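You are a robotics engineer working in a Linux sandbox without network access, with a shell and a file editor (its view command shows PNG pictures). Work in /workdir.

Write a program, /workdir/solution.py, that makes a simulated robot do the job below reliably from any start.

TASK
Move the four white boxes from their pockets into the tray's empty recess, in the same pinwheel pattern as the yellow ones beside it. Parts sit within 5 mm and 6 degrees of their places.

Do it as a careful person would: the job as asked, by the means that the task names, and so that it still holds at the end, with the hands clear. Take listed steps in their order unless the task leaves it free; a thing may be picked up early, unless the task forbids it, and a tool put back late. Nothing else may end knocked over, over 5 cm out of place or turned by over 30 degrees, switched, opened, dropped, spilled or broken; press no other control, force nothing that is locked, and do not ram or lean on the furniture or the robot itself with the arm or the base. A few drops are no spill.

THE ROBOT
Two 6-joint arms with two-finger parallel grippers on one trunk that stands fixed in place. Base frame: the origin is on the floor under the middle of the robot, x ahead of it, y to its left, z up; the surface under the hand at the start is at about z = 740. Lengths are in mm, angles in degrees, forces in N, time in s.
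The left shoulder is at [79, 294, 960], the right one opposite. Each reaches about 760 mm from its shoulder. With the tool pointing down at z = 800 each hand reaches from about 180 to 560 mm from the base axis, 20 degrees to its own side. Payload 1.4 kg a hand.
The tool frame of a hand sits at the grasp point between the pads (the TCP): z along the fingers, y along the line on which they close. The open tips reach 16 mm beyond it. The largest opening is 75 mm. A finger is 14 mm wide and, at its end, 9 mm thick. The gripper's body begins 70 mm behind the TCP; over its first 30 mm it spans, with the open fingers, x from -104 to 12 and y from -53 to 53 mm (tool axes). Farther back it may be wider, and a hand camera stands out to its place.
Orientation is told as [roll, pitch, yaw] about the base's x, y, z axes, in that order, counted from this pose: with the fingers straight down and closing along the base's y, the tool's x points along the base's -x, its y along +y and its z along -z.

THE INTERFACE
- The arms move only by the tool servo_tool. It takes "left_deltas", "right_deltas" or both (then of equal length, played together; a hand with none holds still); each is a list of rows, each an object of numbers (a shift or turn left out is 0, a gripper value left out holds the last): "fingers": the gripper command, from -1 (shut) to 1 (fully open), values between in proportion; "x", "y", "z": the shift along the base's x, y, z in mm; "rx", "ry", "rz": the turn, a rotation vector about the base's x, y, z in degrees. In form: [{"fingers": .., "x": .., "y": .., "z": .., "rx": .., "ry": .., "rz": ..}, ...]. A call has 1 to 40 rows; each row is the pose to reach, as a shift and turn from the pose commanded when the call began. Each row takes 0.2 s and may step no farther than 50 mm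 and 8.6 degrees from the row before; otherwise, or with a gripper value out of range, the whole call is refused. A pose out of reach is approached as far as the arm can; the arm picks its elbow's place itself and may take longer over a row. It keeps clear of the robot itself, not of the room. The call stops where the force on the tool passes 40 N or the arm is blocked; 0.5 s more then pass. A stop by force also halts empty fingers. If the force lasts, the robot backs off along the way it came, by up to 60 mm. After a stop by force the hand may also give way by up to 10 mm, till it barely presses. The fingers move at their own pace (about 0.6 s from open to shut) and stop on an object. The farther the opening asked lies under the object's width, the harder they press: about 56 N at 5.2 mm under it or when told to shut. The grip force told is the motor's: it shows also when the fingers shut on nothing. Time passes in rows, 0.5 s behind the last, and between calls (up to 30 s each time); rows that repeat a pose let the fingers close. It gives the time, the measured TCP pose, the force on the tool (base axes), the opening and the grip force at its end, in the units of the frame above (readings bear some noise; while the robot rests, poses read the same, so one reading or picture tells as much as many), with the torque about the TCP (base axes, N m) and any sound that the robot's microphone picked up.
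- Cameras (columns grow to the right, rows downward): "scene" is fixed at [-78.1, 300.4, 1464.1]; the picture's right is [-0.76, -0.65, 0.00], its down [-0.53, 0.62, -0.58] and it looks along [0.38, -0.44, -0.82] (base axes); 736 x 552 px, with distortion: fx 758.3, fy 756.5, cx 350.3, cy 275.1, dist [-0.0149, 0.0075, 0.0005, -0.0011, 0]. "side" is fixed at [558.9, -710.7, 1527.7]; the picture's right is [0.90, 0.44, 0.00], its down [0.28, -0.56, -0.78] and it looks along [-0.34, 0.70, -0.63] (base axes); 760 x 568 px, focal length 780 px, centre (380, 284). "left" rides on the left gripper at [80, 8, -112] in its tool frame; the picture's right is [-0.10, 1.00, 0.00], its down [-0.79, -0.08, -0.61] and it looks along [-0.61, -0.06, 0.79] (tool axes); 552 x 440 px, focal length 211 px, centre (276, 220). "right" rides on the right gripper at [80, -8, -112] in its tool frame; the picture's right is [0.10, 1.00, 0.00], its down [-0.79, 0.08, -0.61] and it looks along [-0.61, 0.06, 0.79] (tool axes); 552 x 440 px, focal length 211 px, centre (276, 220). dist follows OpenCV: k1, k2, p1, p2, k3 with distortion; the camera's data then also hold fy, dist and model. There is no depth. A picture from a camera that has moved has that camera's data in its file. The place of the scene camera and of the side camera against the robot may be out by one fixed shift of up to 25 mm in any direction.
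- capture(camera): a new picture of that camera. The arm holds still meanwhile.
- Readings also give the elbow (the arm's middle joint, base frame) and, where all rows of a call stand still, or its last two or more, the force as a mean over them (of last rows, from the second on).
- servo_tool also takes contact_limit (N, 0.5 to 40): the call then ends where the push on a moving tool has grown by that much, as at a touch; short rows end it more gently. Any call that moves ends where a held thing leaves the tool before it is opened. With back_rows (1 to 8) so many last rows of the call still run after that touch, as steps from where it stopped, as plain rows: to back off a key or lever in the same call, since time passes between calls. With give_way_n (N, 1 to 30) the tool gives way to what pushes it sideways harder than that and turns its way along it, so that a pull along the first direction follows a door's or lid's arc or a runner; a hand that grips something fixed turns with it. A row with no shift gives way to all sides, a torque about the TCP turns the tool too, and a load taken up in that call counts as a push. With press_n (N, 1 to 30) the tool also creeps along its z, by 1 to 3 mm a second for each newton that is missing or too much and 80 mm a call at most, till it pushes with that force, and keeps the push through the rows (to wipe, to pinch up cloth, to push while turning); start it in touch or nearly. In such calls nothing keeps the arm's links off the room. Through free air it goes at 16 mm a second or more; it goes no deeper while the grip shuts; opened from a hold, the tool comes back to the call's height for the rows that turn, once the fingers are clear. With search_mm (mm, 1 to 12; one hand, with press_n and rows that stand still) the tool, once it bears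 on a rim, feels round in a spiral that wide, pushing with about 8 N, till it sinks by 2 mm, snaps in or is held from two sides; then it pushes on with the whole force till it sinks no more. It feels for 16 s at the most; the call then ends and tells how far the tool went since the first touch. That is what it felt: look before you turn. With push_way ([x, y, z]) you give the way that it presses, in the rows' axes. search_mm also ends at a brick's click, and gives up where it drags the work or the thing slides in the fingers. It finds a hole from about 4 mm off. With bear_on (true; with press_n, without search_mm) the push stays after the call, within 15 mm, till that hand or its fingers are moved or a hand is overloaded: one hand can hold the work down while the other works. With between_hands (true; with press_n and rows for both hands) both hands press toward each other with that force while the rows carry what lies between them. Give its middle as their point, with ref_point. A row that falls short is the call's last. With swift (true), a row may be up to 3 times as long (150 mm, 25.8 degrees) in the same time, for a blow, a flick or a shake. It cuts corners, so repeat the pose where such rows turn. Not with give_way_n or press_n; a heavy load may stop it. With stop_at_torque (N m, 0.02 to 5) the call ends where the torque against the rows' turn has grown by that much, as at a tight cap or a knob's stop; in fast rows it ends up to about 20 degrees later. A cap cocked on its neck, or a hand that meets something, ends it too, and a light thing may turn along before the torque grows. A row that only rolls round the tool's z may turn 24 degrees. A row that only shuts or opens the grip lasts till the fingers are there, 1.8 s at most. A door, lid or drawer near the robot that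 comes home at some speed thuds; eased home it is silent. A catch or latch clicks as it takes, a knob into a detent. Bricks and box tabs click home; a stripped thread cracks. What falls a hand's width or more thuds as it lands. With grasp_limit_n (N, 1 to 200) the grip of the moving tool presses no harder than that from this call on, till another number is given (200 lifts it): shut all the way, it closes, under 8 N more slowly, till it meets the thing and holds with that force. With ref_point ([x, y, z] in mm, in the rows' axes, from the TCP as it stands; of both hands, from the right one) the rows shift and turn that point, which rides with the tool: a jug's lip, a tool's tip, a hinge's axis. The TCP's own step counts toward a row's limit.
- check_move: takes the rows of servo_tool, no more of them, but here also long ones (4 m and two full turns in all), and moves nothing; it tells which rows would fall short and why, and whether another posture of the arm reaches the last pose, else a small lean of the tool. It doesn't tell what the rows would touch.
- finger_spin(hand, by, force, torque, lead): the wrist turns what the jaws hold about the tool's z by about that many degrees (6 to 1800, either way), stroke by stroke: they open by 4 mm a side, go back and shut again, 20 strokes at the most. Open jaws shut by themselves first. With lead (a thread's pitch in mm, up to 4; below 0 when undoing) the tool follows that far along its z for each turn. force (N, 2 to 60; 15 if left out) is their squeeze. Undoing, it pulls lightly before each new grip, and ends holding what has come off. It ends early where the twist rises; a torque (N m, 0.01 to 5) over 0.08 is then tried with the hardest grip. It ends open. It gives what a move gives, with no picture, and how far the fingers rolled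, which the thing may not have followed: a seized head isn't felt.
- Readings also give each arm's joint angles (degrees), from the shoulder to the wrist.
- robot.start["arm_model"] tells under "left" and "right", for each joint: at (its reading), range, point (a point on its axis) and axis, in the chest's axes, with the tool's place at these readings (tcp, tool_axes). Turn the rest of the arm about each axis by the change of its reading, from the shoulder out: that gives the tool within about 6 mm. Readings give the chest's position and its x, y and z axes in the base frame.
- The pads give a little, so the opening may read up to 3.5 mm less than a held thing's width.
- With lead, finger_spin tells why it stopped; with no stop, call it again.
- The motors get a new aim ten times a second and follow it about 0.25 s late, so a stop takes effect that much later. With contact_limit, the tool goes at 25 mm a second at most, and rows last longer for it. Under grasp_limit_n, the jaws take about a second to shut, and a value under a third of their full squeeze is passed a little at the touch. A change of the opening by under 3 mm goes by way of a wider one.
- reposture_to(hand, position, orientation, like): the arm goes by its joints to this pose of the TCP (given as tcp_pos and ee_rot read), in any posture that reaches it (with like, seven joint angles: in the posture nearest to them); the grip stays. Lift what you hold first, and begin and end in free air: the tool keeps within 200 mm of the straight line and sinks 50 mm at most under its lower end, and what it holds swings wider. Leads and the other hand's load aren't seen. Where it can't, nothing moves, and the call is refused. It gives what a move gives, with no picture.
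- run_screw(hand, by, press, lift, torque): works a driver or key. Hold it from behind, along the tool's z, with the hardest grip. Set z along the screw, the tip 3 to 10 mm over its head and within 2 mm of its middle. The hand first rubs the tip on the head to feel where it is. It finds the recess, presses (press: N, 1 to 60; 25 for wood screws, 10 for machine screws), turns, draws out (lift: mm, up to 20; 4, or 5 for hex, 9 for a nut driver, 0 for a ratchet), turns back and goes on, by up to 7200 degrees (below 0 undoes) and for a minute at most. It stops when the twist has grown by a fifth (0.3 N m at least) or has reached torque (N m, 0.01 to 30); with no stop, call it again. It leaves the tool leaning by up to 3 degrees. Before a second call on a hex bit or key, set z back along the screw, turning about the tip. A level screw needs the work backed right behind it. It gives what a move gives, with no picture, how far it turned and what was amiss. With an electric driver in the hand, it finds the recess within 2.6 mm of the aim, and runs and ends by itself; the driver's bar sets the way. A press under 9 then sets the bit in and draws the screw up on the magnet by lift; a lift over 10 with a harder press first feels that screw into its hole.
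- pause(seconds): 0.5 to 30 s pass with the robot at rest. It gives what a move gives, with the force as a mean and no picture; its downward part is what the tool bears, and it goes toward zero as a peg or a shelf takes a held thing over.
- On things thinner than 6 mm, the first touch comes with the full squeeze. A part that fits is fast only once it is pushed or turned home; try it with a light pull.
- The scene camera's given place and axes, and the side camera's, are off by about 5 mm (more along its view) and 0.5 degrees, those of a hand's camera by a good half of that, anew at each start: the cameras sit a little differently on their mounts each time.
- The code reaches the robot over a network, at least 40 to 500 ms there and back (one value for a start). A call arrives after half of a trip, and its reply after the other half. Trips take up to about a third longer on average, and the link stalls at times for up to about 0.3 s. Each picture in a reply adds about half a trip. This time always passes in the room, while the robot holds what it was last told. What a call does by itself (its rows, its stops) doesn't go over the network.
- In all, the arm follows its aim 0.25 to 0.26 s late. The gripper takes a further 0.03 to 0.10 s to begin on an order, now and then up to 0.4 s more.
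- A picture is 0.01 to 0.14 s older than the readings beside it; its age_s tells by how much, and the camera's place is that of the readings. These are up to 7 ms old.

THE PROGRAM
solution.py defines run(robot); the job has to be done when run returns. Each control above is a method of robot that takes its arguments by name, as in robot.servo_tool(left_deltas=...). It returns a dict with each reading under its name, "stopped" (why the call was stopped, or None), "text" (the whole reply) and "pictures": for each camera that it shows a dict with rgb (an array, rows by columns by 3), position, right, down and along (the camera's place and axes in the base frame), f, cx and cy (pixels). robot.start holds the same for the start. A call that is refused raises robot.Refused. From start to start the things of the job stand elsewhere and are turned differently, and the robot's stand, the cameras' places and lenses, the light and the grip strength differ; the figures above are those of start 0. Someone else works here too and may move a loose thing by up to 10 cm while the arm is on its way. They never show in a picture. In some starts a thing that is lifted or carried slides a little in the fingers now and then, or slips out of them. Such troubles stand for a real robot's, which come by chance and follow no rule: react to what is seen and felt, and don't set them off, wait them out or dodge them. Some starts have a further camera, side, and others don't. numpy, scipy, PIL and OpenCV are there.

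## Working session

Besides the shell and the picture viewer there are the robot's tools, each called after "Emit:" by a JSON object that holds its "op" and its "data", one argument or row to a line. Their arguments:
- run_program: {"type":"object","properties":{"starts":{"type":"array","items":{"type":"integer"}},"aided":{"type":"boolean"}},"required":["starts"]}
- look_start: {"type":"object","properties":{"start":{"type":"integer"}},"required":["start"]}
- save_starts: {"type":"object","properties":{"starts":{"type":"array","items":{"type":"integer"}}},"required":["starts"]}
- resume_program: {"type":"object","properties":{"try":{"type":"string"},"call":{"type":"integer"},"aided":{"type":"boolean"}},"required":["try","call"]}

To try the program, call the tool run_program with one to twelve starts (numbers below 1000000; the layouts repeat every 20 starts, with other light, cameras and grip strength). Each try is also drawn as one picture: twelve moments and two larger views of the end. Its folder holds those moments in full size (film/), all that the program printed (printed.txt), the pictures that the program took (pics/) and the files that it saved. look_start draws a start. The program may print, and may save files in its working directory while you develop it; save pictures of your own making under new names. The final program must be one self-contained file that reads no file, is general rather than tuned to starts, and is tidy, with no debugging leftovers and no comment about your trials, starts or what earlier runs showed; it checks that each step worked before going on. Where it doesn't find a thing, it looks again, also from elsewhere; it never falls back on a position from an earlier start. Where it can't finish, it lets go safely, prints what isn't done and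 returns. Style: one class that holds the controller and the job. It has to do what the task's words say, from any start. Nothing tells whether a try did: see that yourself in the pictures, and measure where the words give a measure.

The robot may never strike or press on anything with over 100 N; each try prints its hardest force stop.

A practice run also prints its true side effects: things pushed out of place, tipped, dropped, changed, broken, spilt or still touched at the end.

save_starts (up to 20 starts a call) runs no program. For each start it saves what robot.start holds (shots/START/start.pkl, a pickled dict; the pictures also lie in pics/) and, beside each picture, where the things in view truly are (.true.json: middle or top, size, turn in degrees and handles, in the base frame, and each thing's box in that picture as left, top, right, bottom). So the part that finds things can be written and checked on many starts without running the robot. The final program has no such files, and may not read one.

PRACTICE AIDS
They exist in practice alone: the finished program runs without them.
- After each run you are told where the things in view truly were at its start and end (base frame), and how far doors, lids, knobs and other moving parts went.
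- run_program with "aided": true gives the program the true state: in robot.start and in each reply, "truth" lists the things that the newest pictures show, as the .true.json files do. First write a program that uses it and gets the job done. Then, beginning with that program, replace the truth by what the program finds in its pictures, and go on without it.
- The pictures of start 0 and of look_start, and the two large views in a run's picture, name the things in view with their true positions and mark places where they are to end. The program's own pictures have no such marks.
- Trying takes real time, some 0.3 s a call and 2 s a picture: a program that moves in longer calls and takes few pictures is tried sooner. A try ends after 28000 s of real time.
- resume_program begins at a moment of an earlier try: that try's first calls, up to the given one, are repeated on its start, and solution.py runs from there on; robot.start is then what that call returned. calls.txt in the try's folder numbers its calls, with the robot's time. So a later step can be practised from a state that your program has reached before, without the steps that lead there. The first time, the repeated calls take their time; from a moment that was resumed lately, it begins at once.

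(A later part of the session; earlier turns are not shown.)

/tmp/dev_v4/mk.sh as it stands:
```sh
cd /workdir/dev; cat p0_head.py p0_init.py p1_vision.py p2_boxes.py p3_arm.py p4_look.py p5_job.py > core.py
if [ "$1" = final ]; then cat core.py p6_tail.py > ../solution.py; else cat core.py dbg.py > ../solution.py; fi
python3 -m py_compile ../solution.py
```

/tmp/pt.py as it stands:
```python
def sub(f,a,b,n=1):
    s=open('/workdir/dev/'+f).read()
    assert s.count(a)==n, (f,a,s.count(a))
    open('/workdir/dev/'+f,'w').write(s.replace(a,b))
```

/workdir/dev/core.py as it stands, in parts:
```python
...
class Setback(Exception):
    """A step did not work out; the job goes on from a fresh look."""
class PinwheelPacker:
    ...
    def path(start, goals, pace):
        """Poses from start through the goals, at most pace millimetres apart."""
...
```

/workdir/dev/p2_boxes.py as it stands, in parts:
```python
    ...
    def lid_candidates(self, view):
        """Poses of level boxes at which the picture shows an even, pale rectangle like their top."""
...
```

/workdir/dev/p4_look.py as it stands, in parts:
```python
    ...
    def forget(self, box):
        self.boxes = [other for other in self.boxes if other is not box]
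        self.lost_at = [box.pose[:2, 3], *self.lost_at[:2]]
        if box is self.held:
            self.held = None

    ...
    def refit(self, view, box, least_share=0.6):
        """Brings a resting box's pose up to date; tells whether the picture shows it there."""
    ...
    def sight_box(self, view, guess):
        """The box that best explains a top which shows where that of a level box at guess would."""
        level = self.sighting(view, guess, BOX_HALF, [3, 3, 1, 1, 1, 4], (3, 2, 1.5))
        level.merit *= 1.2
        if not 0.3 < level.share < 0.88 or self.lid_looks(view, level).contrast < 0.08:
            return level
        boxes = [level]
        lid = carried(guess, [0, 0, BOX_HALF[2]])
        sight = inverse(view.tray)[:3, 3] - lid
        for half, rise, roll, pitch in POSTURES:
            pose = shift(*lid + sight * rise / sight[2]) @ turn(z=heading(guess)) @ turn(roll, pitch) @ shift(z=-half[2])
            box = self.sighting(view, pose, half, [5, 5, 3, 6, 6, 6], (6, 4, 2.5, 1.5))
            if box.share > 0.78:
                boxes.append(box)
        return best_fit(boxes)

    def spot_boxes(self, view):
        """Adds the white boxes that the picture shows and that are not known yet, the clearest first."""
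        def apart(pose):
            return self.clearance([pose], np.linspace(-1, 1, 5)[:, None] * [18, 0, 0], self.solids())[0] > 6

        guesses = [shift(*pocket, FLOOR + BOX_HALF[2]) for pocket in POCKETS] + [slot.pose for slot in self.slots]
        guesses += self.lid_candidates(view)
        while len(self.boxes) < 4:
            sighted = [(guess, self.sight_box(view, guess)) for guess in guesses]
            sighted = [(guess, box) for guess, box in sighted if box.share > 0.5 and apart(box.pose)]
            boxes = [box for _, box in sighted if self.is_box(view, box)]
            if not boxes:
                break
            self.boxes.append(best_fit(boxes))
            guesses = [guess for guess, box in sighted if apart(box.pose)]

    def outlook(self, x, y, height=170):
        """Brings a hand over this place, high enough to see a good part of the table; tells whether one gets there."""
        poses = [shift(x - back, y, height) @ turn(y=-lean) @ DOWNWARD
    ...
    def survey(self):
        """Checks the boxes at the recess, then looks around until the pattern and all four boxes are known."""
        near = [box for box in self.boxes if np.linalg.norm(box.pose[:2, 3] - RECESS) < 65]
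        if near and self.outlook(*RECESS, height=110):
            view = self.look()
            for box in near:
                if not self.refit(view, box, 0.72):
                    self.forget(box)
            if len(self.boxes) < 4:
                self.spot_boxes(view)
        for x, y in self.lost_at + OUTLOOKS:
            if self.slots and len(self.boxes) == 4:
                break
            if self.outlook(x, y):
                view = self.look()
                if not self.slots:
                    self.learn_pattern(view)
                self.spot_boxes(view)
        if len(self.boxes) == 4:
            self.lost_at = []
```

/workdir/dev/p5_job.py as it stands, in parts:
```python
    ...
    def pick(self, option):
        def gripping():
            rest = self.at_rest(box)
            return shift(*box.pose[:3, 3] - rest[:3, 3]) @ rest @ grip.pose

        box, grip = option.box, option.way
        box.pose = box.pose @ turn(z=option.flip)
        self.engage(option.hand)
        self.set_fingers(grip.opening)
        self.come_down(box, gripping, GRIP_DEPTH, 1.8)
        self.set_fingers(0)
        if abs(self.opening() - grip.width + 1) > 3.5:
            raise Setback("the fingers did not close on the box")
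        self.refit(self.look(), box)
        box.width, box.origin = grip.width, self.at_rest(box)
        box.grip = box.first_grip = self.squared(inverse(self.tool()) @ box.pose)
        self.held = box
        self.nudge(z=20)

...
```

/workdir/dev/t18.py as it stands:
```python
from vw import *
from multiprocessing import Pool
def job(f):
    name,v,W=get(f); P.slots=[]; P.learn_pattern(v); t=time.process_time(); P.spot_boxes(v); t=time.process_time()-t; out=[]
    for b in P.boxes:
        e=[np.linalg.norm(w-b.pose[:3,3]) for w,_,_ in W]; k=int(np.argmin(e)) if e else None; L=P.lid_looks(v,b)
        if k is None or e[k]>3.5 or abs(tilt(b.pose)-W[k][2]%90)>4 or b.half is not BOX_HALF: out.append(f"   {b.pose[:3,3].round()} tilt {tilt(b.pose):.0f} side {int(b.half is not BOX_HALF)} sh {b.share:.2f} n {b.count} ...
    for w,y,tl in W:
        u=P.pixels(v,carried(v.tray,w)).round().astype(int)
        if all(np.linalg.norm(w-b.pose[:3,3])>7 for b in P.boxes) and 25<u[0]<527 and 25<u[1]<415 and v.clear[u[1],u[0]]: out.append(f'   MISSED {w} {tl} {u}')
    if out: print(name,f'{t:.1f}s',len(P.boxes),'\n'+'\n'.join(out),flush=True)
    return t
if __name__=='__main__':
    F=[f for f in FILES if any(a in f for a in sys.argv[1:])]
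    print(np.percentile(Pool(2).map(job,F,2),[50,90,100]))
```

```bash
cd /workdir/dev; cat > /tmp/patch4.py <<'EOF'
import sys; sys.path.insert(0,'/tmp')
from pt import sub
sub('p4_look.py','BOX_HALF, [3, 3, 1, 1, 1, 4], (3, 2, 1.5))','BOX_HALF, [3, 3, 0.3, 0.3, 0.3, 4], (3, 2, 1.5))')
sub('p4_look.py','if box.share > 0.78:','if box.share > 0.84:')
sub('p4_look.py','''        guesses += self.lid_candidates(view)
''','''        guesses += self.lid_candidates(view)
        known = len(self.boxes)
''')
sub('p4_look.py','''            guesses = [guess for guess, box in sighted if apart(box.pose)]
''','''            guesses = [guess for guess, box in sighted if apart(box.pose)]
        for box in self.boxes[known:]:
            self.refit(view, box)
''')
sub('p5_job.py','''            raise Setback("the fingers did not close on the box")''','''            self.forget(box)
            raise Setback("the fingers did not close on the box")''')
EOF
python3 /tmp/patch4.py && sh mk.sh; sed -i 's/or b.half is not BOX_HALF: out/or (b.half is not BOX_HALF)!=(W[k][2]>80): out/; s/abs(tilt(b.pose)-W\[k\]\[2\]%90)>4/abs(tilt(b.pose)-W[k][2]%90)>5/' t18.py
export OMP_NUM_THREADS=1 OPENBLAS_NUM_THREADS=1; time timeout 560 python3 t18.py 008_ 009_ start103 start105 start106 start107 start108 start109 start102_3 | cut -c1-150
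```

```text
008_start2/187 8.8s 4 
   [ 80. -50.  22.] tilt 2 side 0 sh 1.00 n 80 r 0.03 c 0.32 true (array([ 82., -49.,  18.]), 0)
008_start3/166 8.4s 4 
   [ 82. -51.  22.] tilt 1 side 0 sh 1.00 n 76 r 0.04 c 0.35 true (array([ 83., -50.,  18.]), 0)
008_start9/145 9.0s 3 
   [ 69. -92.  16.] tilt 8 side 0 sh 0.99 n 71 r 0.01 c 0.47 true (array([ 68., -90.,  18.]), 0)
   MISSED [ 82. -48.  18.] 0 [286 182]
009_start17/154 7.5s 4 
   [ 82. -50.  22.] tilt 1 side 0 sh 1.00 n 75 r 0.03 c 0.35 true (array([ 85., -48.,  18.]), 0)
009_start4/171 7.9s 4 
   [ 82. -50.  23.] tilt 0 side 0 sh 0.96 n 72 r 0.04 c 0.31 true (array([ 85., -48.,  18.]), 0)
010_start102/314 4.6s 3 
   MISSED [-33. -35.  25.] 90 [280 187]
010_start102/311 5.7s 4 
   [ 70. -93.  18.] tilt 5 side 0 sh 0.93 n 84 r 0.01 c 0.60 true (array([ 69., -94.,  18.]), 0)
010_start102/332 5.8s 1 
   [ 11. -76.  23.] tilt 8 side 0 sh 0.93 n 86 r 0.02 c 0.60 true (array([  5., -75.,  25.]), 90)
   MISSED [-33. -35.  25.] 90 [301 225]
010_start102/373 7.6s 3 
   [  8. -76.  23.] tilt 12 side 0 sh 0.91 n 84 r 0.01 c 0.59 true (array([  5., -75.,  25.]), 90)
   MISSED [-33. -36.  25.] 90 [283 182]
010_start102/377 6.7s 4 
   [-39. -34.  32.] tilt 11 side 0 sh 0.91 n 85 r 0.01 c 0.61 true (array([-33., -36.,  25.]), 90)
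   MISSED [-33. -36.  25.] 90 [179 150]
010_start102/375 6.6s 1 
   MISSED [ 85. -51.  18.] 0 [319 252]
   MISSED [  5. -75.  25.] 90 [316 218]
   MISSED [-33. -36.  25.] 90 [348 199]
010_start102/381 9.9s 4 
   [  42. -284.   12.] tilt 11 side 0 sh 0.84 n 65 r 0.06 c 0.33 true (array([ 69., -94.,  18.]), 0)
   MISSED [-33. -36.  25.] 90 [428 130]
010_start103/168 9.5s 4 
   [ 30. -78.  16.] tilt 6 side 0 sh 0.99 n 71 r 0.01 c 0.55 true (array([ 29., -80.,  18.]), 0)
010_start107/252 9.0s 4 
   [ 67. -86.  17.] tilt 8 side 0 sh 0.96 n 44 r 0.01 c 0.55 true (array([ 70., -85.,  18.]), 0)
010_start109/196 9.6s 3 
   MISSED [ 85. -48.  18.] 0 [284 180]
[ 6.95  9.66 10.19]
real	3m4.090s
user	5m51.281s
sys	0m0.882s
```

Emit:
{"op": "run_program", "data": {
  "starts": [102,107,108,110,11,12],
  "aided": true
}}

```text
start 102: the program ran to its end; ended at 435 s after 234 calls; force stops 0; side effects: none; picture: runs/017_start102/film.png
truly, at the start (base frame, mm): pallet box middle [305.0, 112.0, 758.0], turned -90.0 degrees; pallet box middle [305.0, 60.0, 758.0], turned -90.0 degrees; pallet box middle [219.0, 36.0, 751.0], turned 3.0 degrees; pallet box middle [278.0, -148.0, 751.0], turned 154.0 degrees; pallet box middle [418.0, 153.0, 758.0], turned 90.0 degrees; pallet box middle [403.0, 110.0, 758.0], turned -180.0 degrees; pallet box middle [461.0, 138.0, 758.0], turned 0.0 degrees; pallet box middle [446.0, 96.0, 758.0], turned -90.0 degrees; pallet tray middle [377.0, 60.0, 767.0], turned -90.0 degrees; steel roller middle [305.0, -208.0, 757.0], turned -90.0 degrees; steel roller middle [305.0, -256.0, 757.0], turned -90.0 degrees; steel roller middle [429.0, -208.0, 757.0], turned -90.0 degrees; brake roller middle [305.0, -304.0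, 757.0], turned -90.0 degrees; steel roller middle [429.0, -256.0, 757.0], turned -90.0 degrees; steel roller middle [305.0, -352.0, 757.0], turned -90.0 degrees; brake roller middle [429.0, -304.0, 757.0], turned -90.0 degrees
truly, at the end (base frame, mm): pallet box middle [402.0, -20.0, 758.0], turned 0.0 degrees; pallet box middle [419.0, 23.0, 758.0], turned -91.0 degrees; pallet box middle [461.0, 9.0, 758.0], turned 0.0 degrees; pallet box middle [445.0, -34.0, 758.0], turned -90.0 degrees; steel roller middle [305.0, -352.0, 757.0], turned -90.0 degrees; brake roller middle [305.0, -304.0, 757.0], turned -90.0 degrees; steel roller middle [305.0, -256.0, 757.0], turned -90.0 degrees; steel roller middle [305.0, -208.0, 757.0], turned -90.0 degrees; brake roller middle [429.0, -304.0, 757.0], turned -90.0 degrees; steel roller middle [429.0, -256.0, 757.0], turned -90.0 degrees; steel roller middle [429.0, -208.0, 757.0], turned -90.0 degrees; pallet box middle [418.0, 153.0, 758.0], turned 90.0 degrees; pallet box middle [403.0, 110.0, 758.0], turned -180.0 degrees; pallet box middle [461.0, 138.0, 758.0], turned 0.0 degrees; pallet box middle [446.0, 95.0, 758.0], turned -90.0 degrees; pallet tray middle [377.0, 60.0, 767.0], turned -90.0 degrees
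Done: the four white boxes sit in the recess.

start 107: the program ran to its end; ended at 325 s after 176 calls; force stops 0; side effects: none; picture: runs/017_start107/film.png
truly, at the start (base frame, mm): pallet box middle [305.0, 12.0, 758.0], turned -90.0 degrees; pallet box middle [237.0, -35.0, 751.0], turned -4.0 degrees; pallet box middle [305.0, -92.0, 758.0], turned -90.0 degrees; pallet box middle [257.0, -243.0, 751.0], turned 60.0 degrees; steel roller middle [305.0, -308.0, 757.0], turned -90.0 degrees; steel roller middle [305.0, -356.0, 757.0], turned -90.0 degrees; pallet box middle [403.0, 10.0, 758.0], turned 180.0 degrees; steel roller middle [429.0, -308.0, 757.0], turned -90.0 degrees; brake roller middle [305.0, -404.0, 757.0], turned -90.0 degrees; pallet box middle [418.0, 53.0, 758.0], turned 90.0 degrees; pallet tray middle [377.0, -40.0, 767.0], turned -90.0 degrees; steel roller middle [429.0, -356.0, 757.0], turned -90.0 degrees; pallet box middle [446.0, -5.0, 758.0], turned -90.0 degrees; pallet box middle [461.0, 38.0, 758.0], turned 0.0 degrees; steel roller middle [305.0, -452.0, 757.0], turned -90.0 degrees; brake roller middle [429.0, -404.0, 757.0], turned -90.0 degrees
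truly, at the end (base frame, mm): pallet box middle [459.0, -88.0, 758.0], turned 180.0 degrees; pallet box middle [416.0, -77.0, 758.0], turned 90.0 degrees; pallet box middle [444.0, -131.0, 758.0], turned -90.0 degrees; pallet box middle [402.0, -119.0, 758.0], turned 0.0 degrees; steel roller middle [305.0, -356.0, 757.0], turned -90.0 degrees; brake roller middle [305.0, -404.0, 757.0], turned -90.0 degrees; steel roller middle [305.0, -308.0, 757.0], turned -90.0 degrees; steel roller middle [305.0, -452.0, 757.0], turned -90.0 degrees; steel roller middle [429.0, -356.0, 757.0], turned -90.0 degrees; brake roller middle [429.0, -404.0, 757.0], turned -90.0 degrees; steel roller middle [429.0, -308.0, 757.0], turned -90.0 degrees; pallet box middle [418.0, 53.0, 758.0], turned 90.0 degrees; pallet tray middle [377.0, -40.0, 767.0], turned -90.0 degrees; pallet box middle [461.0, 38.0, 758.0], turned 0.0 degrees; pallet box middle [403.0, 10.0, 758.0], turned 180.0 degrees
Done: the four white boxes sit in the recess.

start 108: the program ran to its end; ended at 284 s after 179 calls; force stops 0; side effects: none; picture: runs/017_start108/film.png
truly, at the start (base frame, mm): pallet box middle [305.0, 12.0, 758.0], turned -90.0 degrees; pallet box middle [230.0, -17.0, 751.0], turned -12.0 degrees; pallet box middle [305.0, -92.0, 758.0], turned -90.0 degrees; pallet box middle [305.0, -144.0, 758.0], turned -90.0 degrees; steel roller middle [305.0, -308.0, 757.0], turned -90.0 degrees; steel roller middle [429.0, -308.0, 757.0], turned -90.0 degrees; steel roller middle [305.0, -356.0, 757.0], turned -90.0 degrees; steel roller middle [429.0, -356.0, 757.0], turned -90.0 degrees; pallet tray middle [377.0, -40.0, 767.0], turned -90.0 degrees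; pallet box middle [403.0, 10.0, 758.0], turned 180.0 degrees; pallet box middle [418.0, 53.0, 758.0], turned 90.0 degrees; brake roller middle [305.0, -404.0, 757.0], turned -90.0 degrees; brake roller middle [429.0, -404.0, 757.0], turned -90.0 degrees; pallet box middle [446.0, -5.0, 758.0], turned -90.0 degrees; pallet box middle [461.0, 38.0, 758.0], turned 0.0 degrees; steel roller middle [305.0, -452.0, 757.0], turned -90.0 degrees
truly, at the end (base frame, mm): pallet box middle [402.0, -119.0, 758.0], turned 0.0 degrees; pallet box middle [416.0, -77.0, 758.0], turned 90.0 degrees; pallet box middle [460.0, -88.0, 758.0], turned 180.0 degrees; pallet box middle [444.0, -131.0, 758.0], turned -90.0 degrees; steel roller middle [305.0, -356.0, 757.0], turned -90.0 degrees; steel roller middle [305.0, -308.0, 757.0], turned -90.0 degrees; brake roller middle [305.0, -404.0, 757.0], turned -90.0 degrees; steel roller middle [305.0, -452.0, 757.0], turned -90.0 degrees; steel roller middle [429.0, -356.0, 757.0], turned -90.0 degrees; steel roller middle [429.0, -308.0, 757.0], turned -90.0 degrees; brake roller middle [429.0, -404.0, 757.0], turned -90.0 degrees; pallet tray middle [377.0, -40.0, 767.0], turned -90.0 degrees; pallet box middle [418.0, 53.0, 758.0], turned 90.0 degrees; pallet box middle [403.0, 10.0, 758.0], turned 180.0 degrees; pallet box middle [461.0, 38.0, 758.0], turned 0.0 degrees; pallet box middle [446.0, -5.0, 758.0], turned -90.0 degrees
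Done: the four white boxes sit in the recess.

start 110: the program ran to its end; ended at 277 s after 179 calls; force stops 0; side effects: none; picture: runs/017_start110/film.png
truly, at the start (base frame, mm): pallet box middle [355.0, -38.0, 758.0], turned -90.0 degrees; pallet box middle [355.0, -90.0, 758.0], turned -90.0 degrees; pallet box middle [355.0, -142.0, 758.0], turned -90.0 degrees; pallet box middle [355.0, -194.0, 758.0], turned -90.0 degrees; steel roller middle [355.0, -358.0, 757.0], turned -90.0 degrees; pallet box middle [468.0, 3.0, 758.0], turned 90.0 degrees; pallet box middle [453.0, -40.0, 758.0], turned -180.0 degrees; steel roller middle [355.0, -406.0, 757.0], turned -90.0 degrees; pallet tray middle [427.0, -90.0, 767.0], turned -90.0 degrees; brake roller middle [355.0, -454.0, 757.0], turned -90.0 degrees; pallet box middle [511.0, -12.0, 758.0], turned 0.0 degrees; steel roller middle [479.0, -358.0, 757.0], turned -90.0 degrees; pallet box middle [496.0, -55.0, 758.0], turned -90.0 degrees; steel roller middle [479.0, -406.0, 757.0], turned -90.0 degrees; steel roller middle [355.0, -502.0, 757.0], turned -90.0 degrees; brake roller middle [479.0, -454.0, 757.0], turned -90.0 degrees
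truly, at the end (base frame, mm): pallet box middle [495.0, -184.0, 758.0], turned -90.0 degrees; pallet box middle [453.0, -170.0, 758.0], turned 0.0 degrees; pallet box middle [512.0, -141.0, 758.0], turned 0.0 degrees; pallet box middle [470.0, -127.0, 758.0], turned -90.0 degrees; steel roller middle [355.0, -358.0, 757.0], turned -90.0 degrees; steel roller middle [355.0, -406.0, 757.0], turned -90.0 degrees; brake roller middle [355.0, -454.0, 757.0], turned -90.0 degrees; steel roller middle [355.0, -502.0, 757.0], turned -90.0 degrees; steel roller middle [479.0, -358.0, 757.0], turned -90.0 degrees; steel roller middle [479.0, -406.0, 757.0], turned -90.0 degrees; brake roller middle [479.0, -454.0, 757.0], turned -90.0 degrees; pallet tray middle [427.0, -90.0, 767.0], turned -90.0 degrees; pallet box middle [468.0, 3.0, 758.0], turned 90.0 degrees; pallet box middle [453.0, -40.0, 758.0], turned 180.0 degrees; pallet box middle [496.0, -55.0, 758.0], turned -90.0 degrees; pallet box middle [511.0, -12.0, 758.0], turned 0.0 degrees
Done: the four white boxes sit in the recess.

start 11: the program ran to its end; ended at 352 s after 202 calls; force stops 0; side effects: none; picture: runs/017_start11/film.png
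truly, at the start (base frame, mm): pallet box middle [355.0, 162.0, 758.0], turned -90.0 degrees; pallet box middle [355.0, 110.0, 758.0], turned -90.0 degrees; pallet box middle [277.0, 94.0, 751.0], turned 175.0 degrees; pallet box middle [355.0, 6.0, 758.0], turned -90.0 degrees; pallet box middle [468.0, 203.0, 758.0], turned 90.0 degrees; pallet box middle [453.0, 160.0, 758.0], turned -180.0 degrees; steel roller middle [355.0, -158.0, 757.0], turned -90.0 degrees; pallet tray middle [427.0, 110.0, 767.0], turned -90.0 degrees; steel roller middle [355.0, -206.0, 757.0], turned -90.0 degrees; pallet box middle [511.0, 188.0, 758.0], turned 0.0 degrees; pallet box middle [496.0, 146.0, 758.0], turned -90.0 degrees; brake roller middle [355.0, -254.0, 757.0], turned -90.0 degrees; steel roller middle [479.0, -158.0, 757.0], turned -90.0 degrees; steel roller middle [479.0, -206.0, 757.0], turned -90.0 degrees; steel roller middle [355.0, -302.0, 757.0], turned -90.0 degrees; brake roller middle [479.0, -254.0, 757.0], turned -90.0 degrees
truly, at the end (base frame, mm): pallet box middle [511.0, 59.0, 758.0], turned 179.0 degrees; pallet box middle [498.0, 16.0, 758.0], turned 90.0 degrees; pallet box middle [469.0, 73.0, 758.0], turned 89.0 degrees; pallet box middle [455.0, 30.0, 758.0], turned 0.0 degrees; steel roller middle [355.0, -302.0, 757.0], turned -90.0 degrees; brake roller middle [355.0, -254.0, 757.0], turned -90.0 degrees; steel roller middle [355.0, -206.0, 757.0], turned -90.0 degrees; steel roller middle [355.0, -158.0, 757.0], turned -90.0 degrees; brake roller middle [479.0, -254.0, 757.0], turned -90.0 degrees; pallet box middle [468.0, 203.0, 758.0], turned 90.0 degrees; pallet box middle [453.0, 160.0, 758.0], turned -180.0 degrees; steel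 roller middle [479.0, -206.0, 757.0], turned -90.0 degrees; pallet box middle [511.0, 188.0, 758.0], turned 0.0 degrees; pallet tray middle [427.0, 110.0, 767.0], turned -90.0 degrees; steel roller middle [479.0, -158.0, 757.0], turned -90.0 degrees; pallet box middle [496.0, 146.0, 758.0], turned -90.0 degrees
Setback: the box slipped out of the fingers
Done: the four white boxes sit in the recess.

start 12: the program ran to its end; ended at 292 s after 170 calls; force stops 0; side effects: none; picture: runs/017_start12/film.png
truly, at the start (base frame, mm): pallet box middle [405.0, 162.0, 758.0], turned -90.0 degrees; pallet box middle [405.0, 110.0, 758.0], turned -90.0 degrees; pallet box middle [331.0, 65.0, 751.0], turned 159.0 degrees; pallet box middle [329.0, -18.0, 751.0], turned 174.0 degrees; steel roller middle [405.0, -158.0, 757.0], turned -90.0 degrees; steel roller middle [405.0, -206.0, 757.0], turned -90.0 degrees; pallet box middle [503.0, 160.0, 758.0], turned -180.0 degrees; pallet box middle [518.0, 203.0, 758.0], turned 90.0 degrees; pallet tray middle [477.0, 110.0, 767.0], turned -90.0 degrees; brake roller middle [405.0, -254.0, 757.0], turned -90.0 degrees; pallet box middle [546.0, 146.0, 758.0], turned -90.0 degrees; pallet box middle [561.0, 189.0, 758.0], turned 0.0 degrees; steel roller middle [405.0, -302.0, 757.0], turned -90.0 degrees; steel roller middle [529.0, -158.0, 757.0], turned -90.0 degrees; steel roller middle [529.0, -206.0, 757.0], turned -90.0 degrees; brake roller middle [529.0, -254.0, 757.0], turned -90.0 degrees
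truly, at the end (base frame, mm): pallet box middle [545.0, 16.0, 758.0], turned -90.0 degrees; pallet box middle [562.0, 58.0, 758.0], turned 180.0 degrees; pallet box middle [502.0, 30.0, 758.0], turned -180.0 degrees; pallet box middle [520.0, 73.0, 758.0], turned 90.0 degrees; steel roller middle [405.0, -302.0, 757.0], turned -90.0 degrees; brake roller middle [405.0, -254.0, 757.0], turned -90.0 degrees; steel roller middle [405.0, -206.0, 757.0], turned -90.0 degrees; steel roller middle [405.0, -158.0, 757.0], turned -90.0 degrees; brake roller middle [529.0, -254.0, 757.0], turned -90.0 degrees; pallet box middle [518.0, 203.0, 758.0], turned 90.0 degrees; pallet box middle [503.0, 160.0, 758.0], turned -180.0 degrees; steel roller middle [529.0, -206.0, 757.0], turned -90.0 degrees; pallet tray middle [477.0, 110.0, 767.0], turned -90.0 degrees; steel roller middle [529.0, -158.0, 757.0], turned -90.0 degrees; pallet box middle [561.0, 188.0, 758.0], turned 0.0 degrees; pallet box middle [546.0, 146.0, 758.0], turned -90.0 degrees
Done: the four white boxes sit in the recess.
```

```bash
cd /workdir/dev; cat > br.sh <<'EOF'
# brief traces: br.sh RUN...
for r in "$@"; do echo "== $r"; grep -e " plan " -e " push " -e SETBACK -e NOBOX -e FOLLOW -e Traceback -e " new" /workdir/runs/$r/trace.txt | awk '!($2=="new" && $1<12)' | sed 's/\[ /[/g; s/ true / T/; s/\.[0-9]\([] ]\)/\1/g; s/ -0/ 0/g' | cut -c1-150; done
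EOF
sh br.sh 017_start102 017_start107 017_start11; for r in 102 107 108 110 11 12; do tail -n 12 ../runs/017_start$r/trace.txt | grep " box" | sed 's/\[ /[/g; s/ true / T/'; done
```

```text
== 017_start102
  5 plan left box [-71 52 18 0 0 0] slot [26 -78 18 0 0 90] grip [0 2 16 0 -15 -90] 56 back 0 0 3 7.8s
 50 plan left box [-98 -209 11 0 0 64] slot [69 -93 18 0 0 180] grip [3 0 16 0 -20 180] 28 back 0 0 3 6.0s
110 push right axis 0 box [68 -88 22 -1 0 -179] way [-11 3 24 0 -15 -90] 0.5
133 plan left box [-157 -24 10 0 0 92] slot [83 -50 18 0 0 -90] grip [-2 0 16 0 -15 0] 28 back 0 2 1 3.7s
177 plan left box [-71 0 18 0 0 0] slot [19 -35 23 0 0 0] grip [0 2 16 0 -15 -90] 56 back 21 1 0 1.7s
213 push left axis 0 box [21 -38 22 0 1 0] way [-11 3 24 0 -15 -90] 0.0
== 017_start107
  3 plan right box [-119 -204 11 1 0 150] slot [26 -78 18 0 0 90] grip [0 1 16 0 -5 -90] 56 back 0 0 4 6.1s
 43 plan right box [-140 5 11 0 -1 86] slot [40 -35 18 0 0 0] grip [0 1 16 0 5 90] 56 back 0 3 1 4.7s
 83 plan right box [-71 53 18 0 0 0] slot [83 -50 18 0 0 -90] grip [-0 -2 16 0 -15 90] 56 back 0 0 1 2.9s
121 plan right box [-71 -51 18 0 0 0] slot [90 -93 23 0 0 180] grip [0 2 16 0 -15 -90] 56 back 21 1 0 1.2s
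156 push right axis 0 box [86 -91 21 0 4 -178] way [-11 3 24 0 -15 -90] 0.0
== 017_start11
  3 plan left box [-71 0 18 0 0 0] slot [83 -50 18 0 0 -90] grip [-0 -2 16 0 -15 90] 56 back 0 0 3 6.9s
 15 SETBACK the box slipped out of the fingers
 20 new [10 -31 22 0 0 66] 0.97 90 T[10 -31 22] -24 0
 20 plan left box [10 -31 22 0 0 66] slot [69 -93 18 0 0 180] grip [3 0 16 0 -20 180] 28 back 0 0 3 8.1s
 51 plan left box [-71 -104 18 0 0 0] slot [26 -78 18 0 0 90] grip [0 3 16 0 -20 -90] 56 back 0 0 2 5.9s
100 plan left box [-71 52 18 0 0 0] slot [83 -50 18 0 0 -90] grip [-3 0 16 0 -20 0] 28 back 0 0 2 3.3s
144 plan left box [-150 -15 11 0 0 85] slot [19 -35 23 0 0 0] grip [-0 -1 16 0 5 -90] 56 back 21 2 0 1.5s
181 push left axis 0 box [21 -38 22 0 1 0] way [-11 3 24 0 -15 -90] 0.0
230 box [42.5 -37.7 18.5 -0.1 -0.6 -0.5] 0.93 68 T[42 -37 18] -91.0 0
233 box [26.0 -80.6 17.7 -1.1 -0.7 90.2] 0.96 66 T[25 -80 18] 0.0 0
233 box [69.1 -94.5 17.9 -0.1 0.1 -179.8] 1.00 45 T[68 -94 18] -90.0 0
233 box [42.5 -37.8 18.1 -0.1 -0.4 -0.7] 1.00 57 T[42 -37 18] -91.0 0
233 box [85.6 -51.8 18.1 1.0 0.3 -90.1] 1.00 43 T[84 -51 18] 0.0 0
171 box [67.5 -90.2 17.9 -0.1 -0.3 179.8] 0.91 68 T[67 -91 18] -90.0 0
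175 box [25.1 -79.6 18.2 -0.3 0.2 89.9] 0.98 48 T[25 -79 18] 0.0 0
175 box [83.1 -48.2 18.2 1.0 0.1 -90.1] 1.00 46 T[82 -48 18] 180.0 0
175 box [39.3 -37.3 18.1 0.3 -0.7 0.3] 0.97 66 T[39 -37 18] 90.0 0
175 box [68.2 -91.0 17.7 -0.2 0.2 -179.5] 1.00 40 T[67 -91 18] -90.0 0
175 box [67.4 -90.7 18.3 -0.1 -0.3 179.6] 0.96 64 T[67 -91 18] -90.0 0
178 box [25.2 -79.9 17.7 -0.2 -0.0 90.0] 0.97 65 T[25 -79 18] 0.0 0
178 box [39.5 -36.9 18.1 -0.2 -0.9 -0.1] 1.00 61 T[39 -37 18] 90.0 0
178 box [83.8 -48.5 18.1 0.8 0.1 -90.2] 1.00 56 T[83 -48 18] 180.0 0
178 box [68.1 -91.1 17.8 -0.4 0.2 -179.7] 1.00 44 T[67 -91 18] -90.0 0
175 box [43.5 -36.5 18.3 0.6 -0.3 -1.3] 1.00 73 T[43 -37 18] -90.0 0
178 box [25.5 -80.3 17.6 -0.5 -0.8 89.8] 1.00 80 T[26 -80 18] 0.0 0
178 box [69.0 -94.5 18.0 0.2 0.4 179.0] 1.00 67 T[68 -94 18] -90.0 0
178 box [42.9 -37.3 17.9 -0.5 -1.1 -0.2] 0.98 61 T[43 -37 18] -90.0 0
178 box [85.7 -51.2 17.8 1.3 -0.4 -90.8] 0.90 55 T[85 -51 18] 0.0 0
198 box [42.3 -37.4 18.5 -0.3 -0.4 -1.2] 0.95 73 T[42 -37 18] 89.0 0
201 box [28.3 -80.5 17.8 -1.3 -1.0 90.6] 0.92 71 T[28 -80 18] 0.0 0
201 box [42.7 -37.2 17.8 -0.3 -0.5 -1.2] 0.98 57 T[42 -37 18] 89.0 0
201 box [85.3 -51.6 18.3 1.2 0.1 -90.8] 1.00 42 T[84 -51 18] 179.0 0
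201 box [71.9 -94.5 18.1 0.1 0.7 -179.7] 1.00 54 T[71 -94 18] 90.0 0
166 box [42.6 -38.0 18.5 -0.4 -0.2 -0.3] 0.99 72 T[43 -37 18] 90.0 0
169 box [69.5 -94.6 18.1 0.1 -0.0 179.9] 1.00 44 T[68 -94 18] -90.0 0
169 box [86.0 -51.9 18.2 1.2 -0.1 -90.4] 1.00 42 T[85 -52 18] 180.0 0
169 box [42.7 -37.9 18.2 -0.1 -0.2 0.3] 0.94 58 T[43 -37 18] 90.0 0
169 box [25.8 -80.6 17.9 -0.8 -0.6 90.3] 0.93 64 T[25 -80 18] -180.0 0
```

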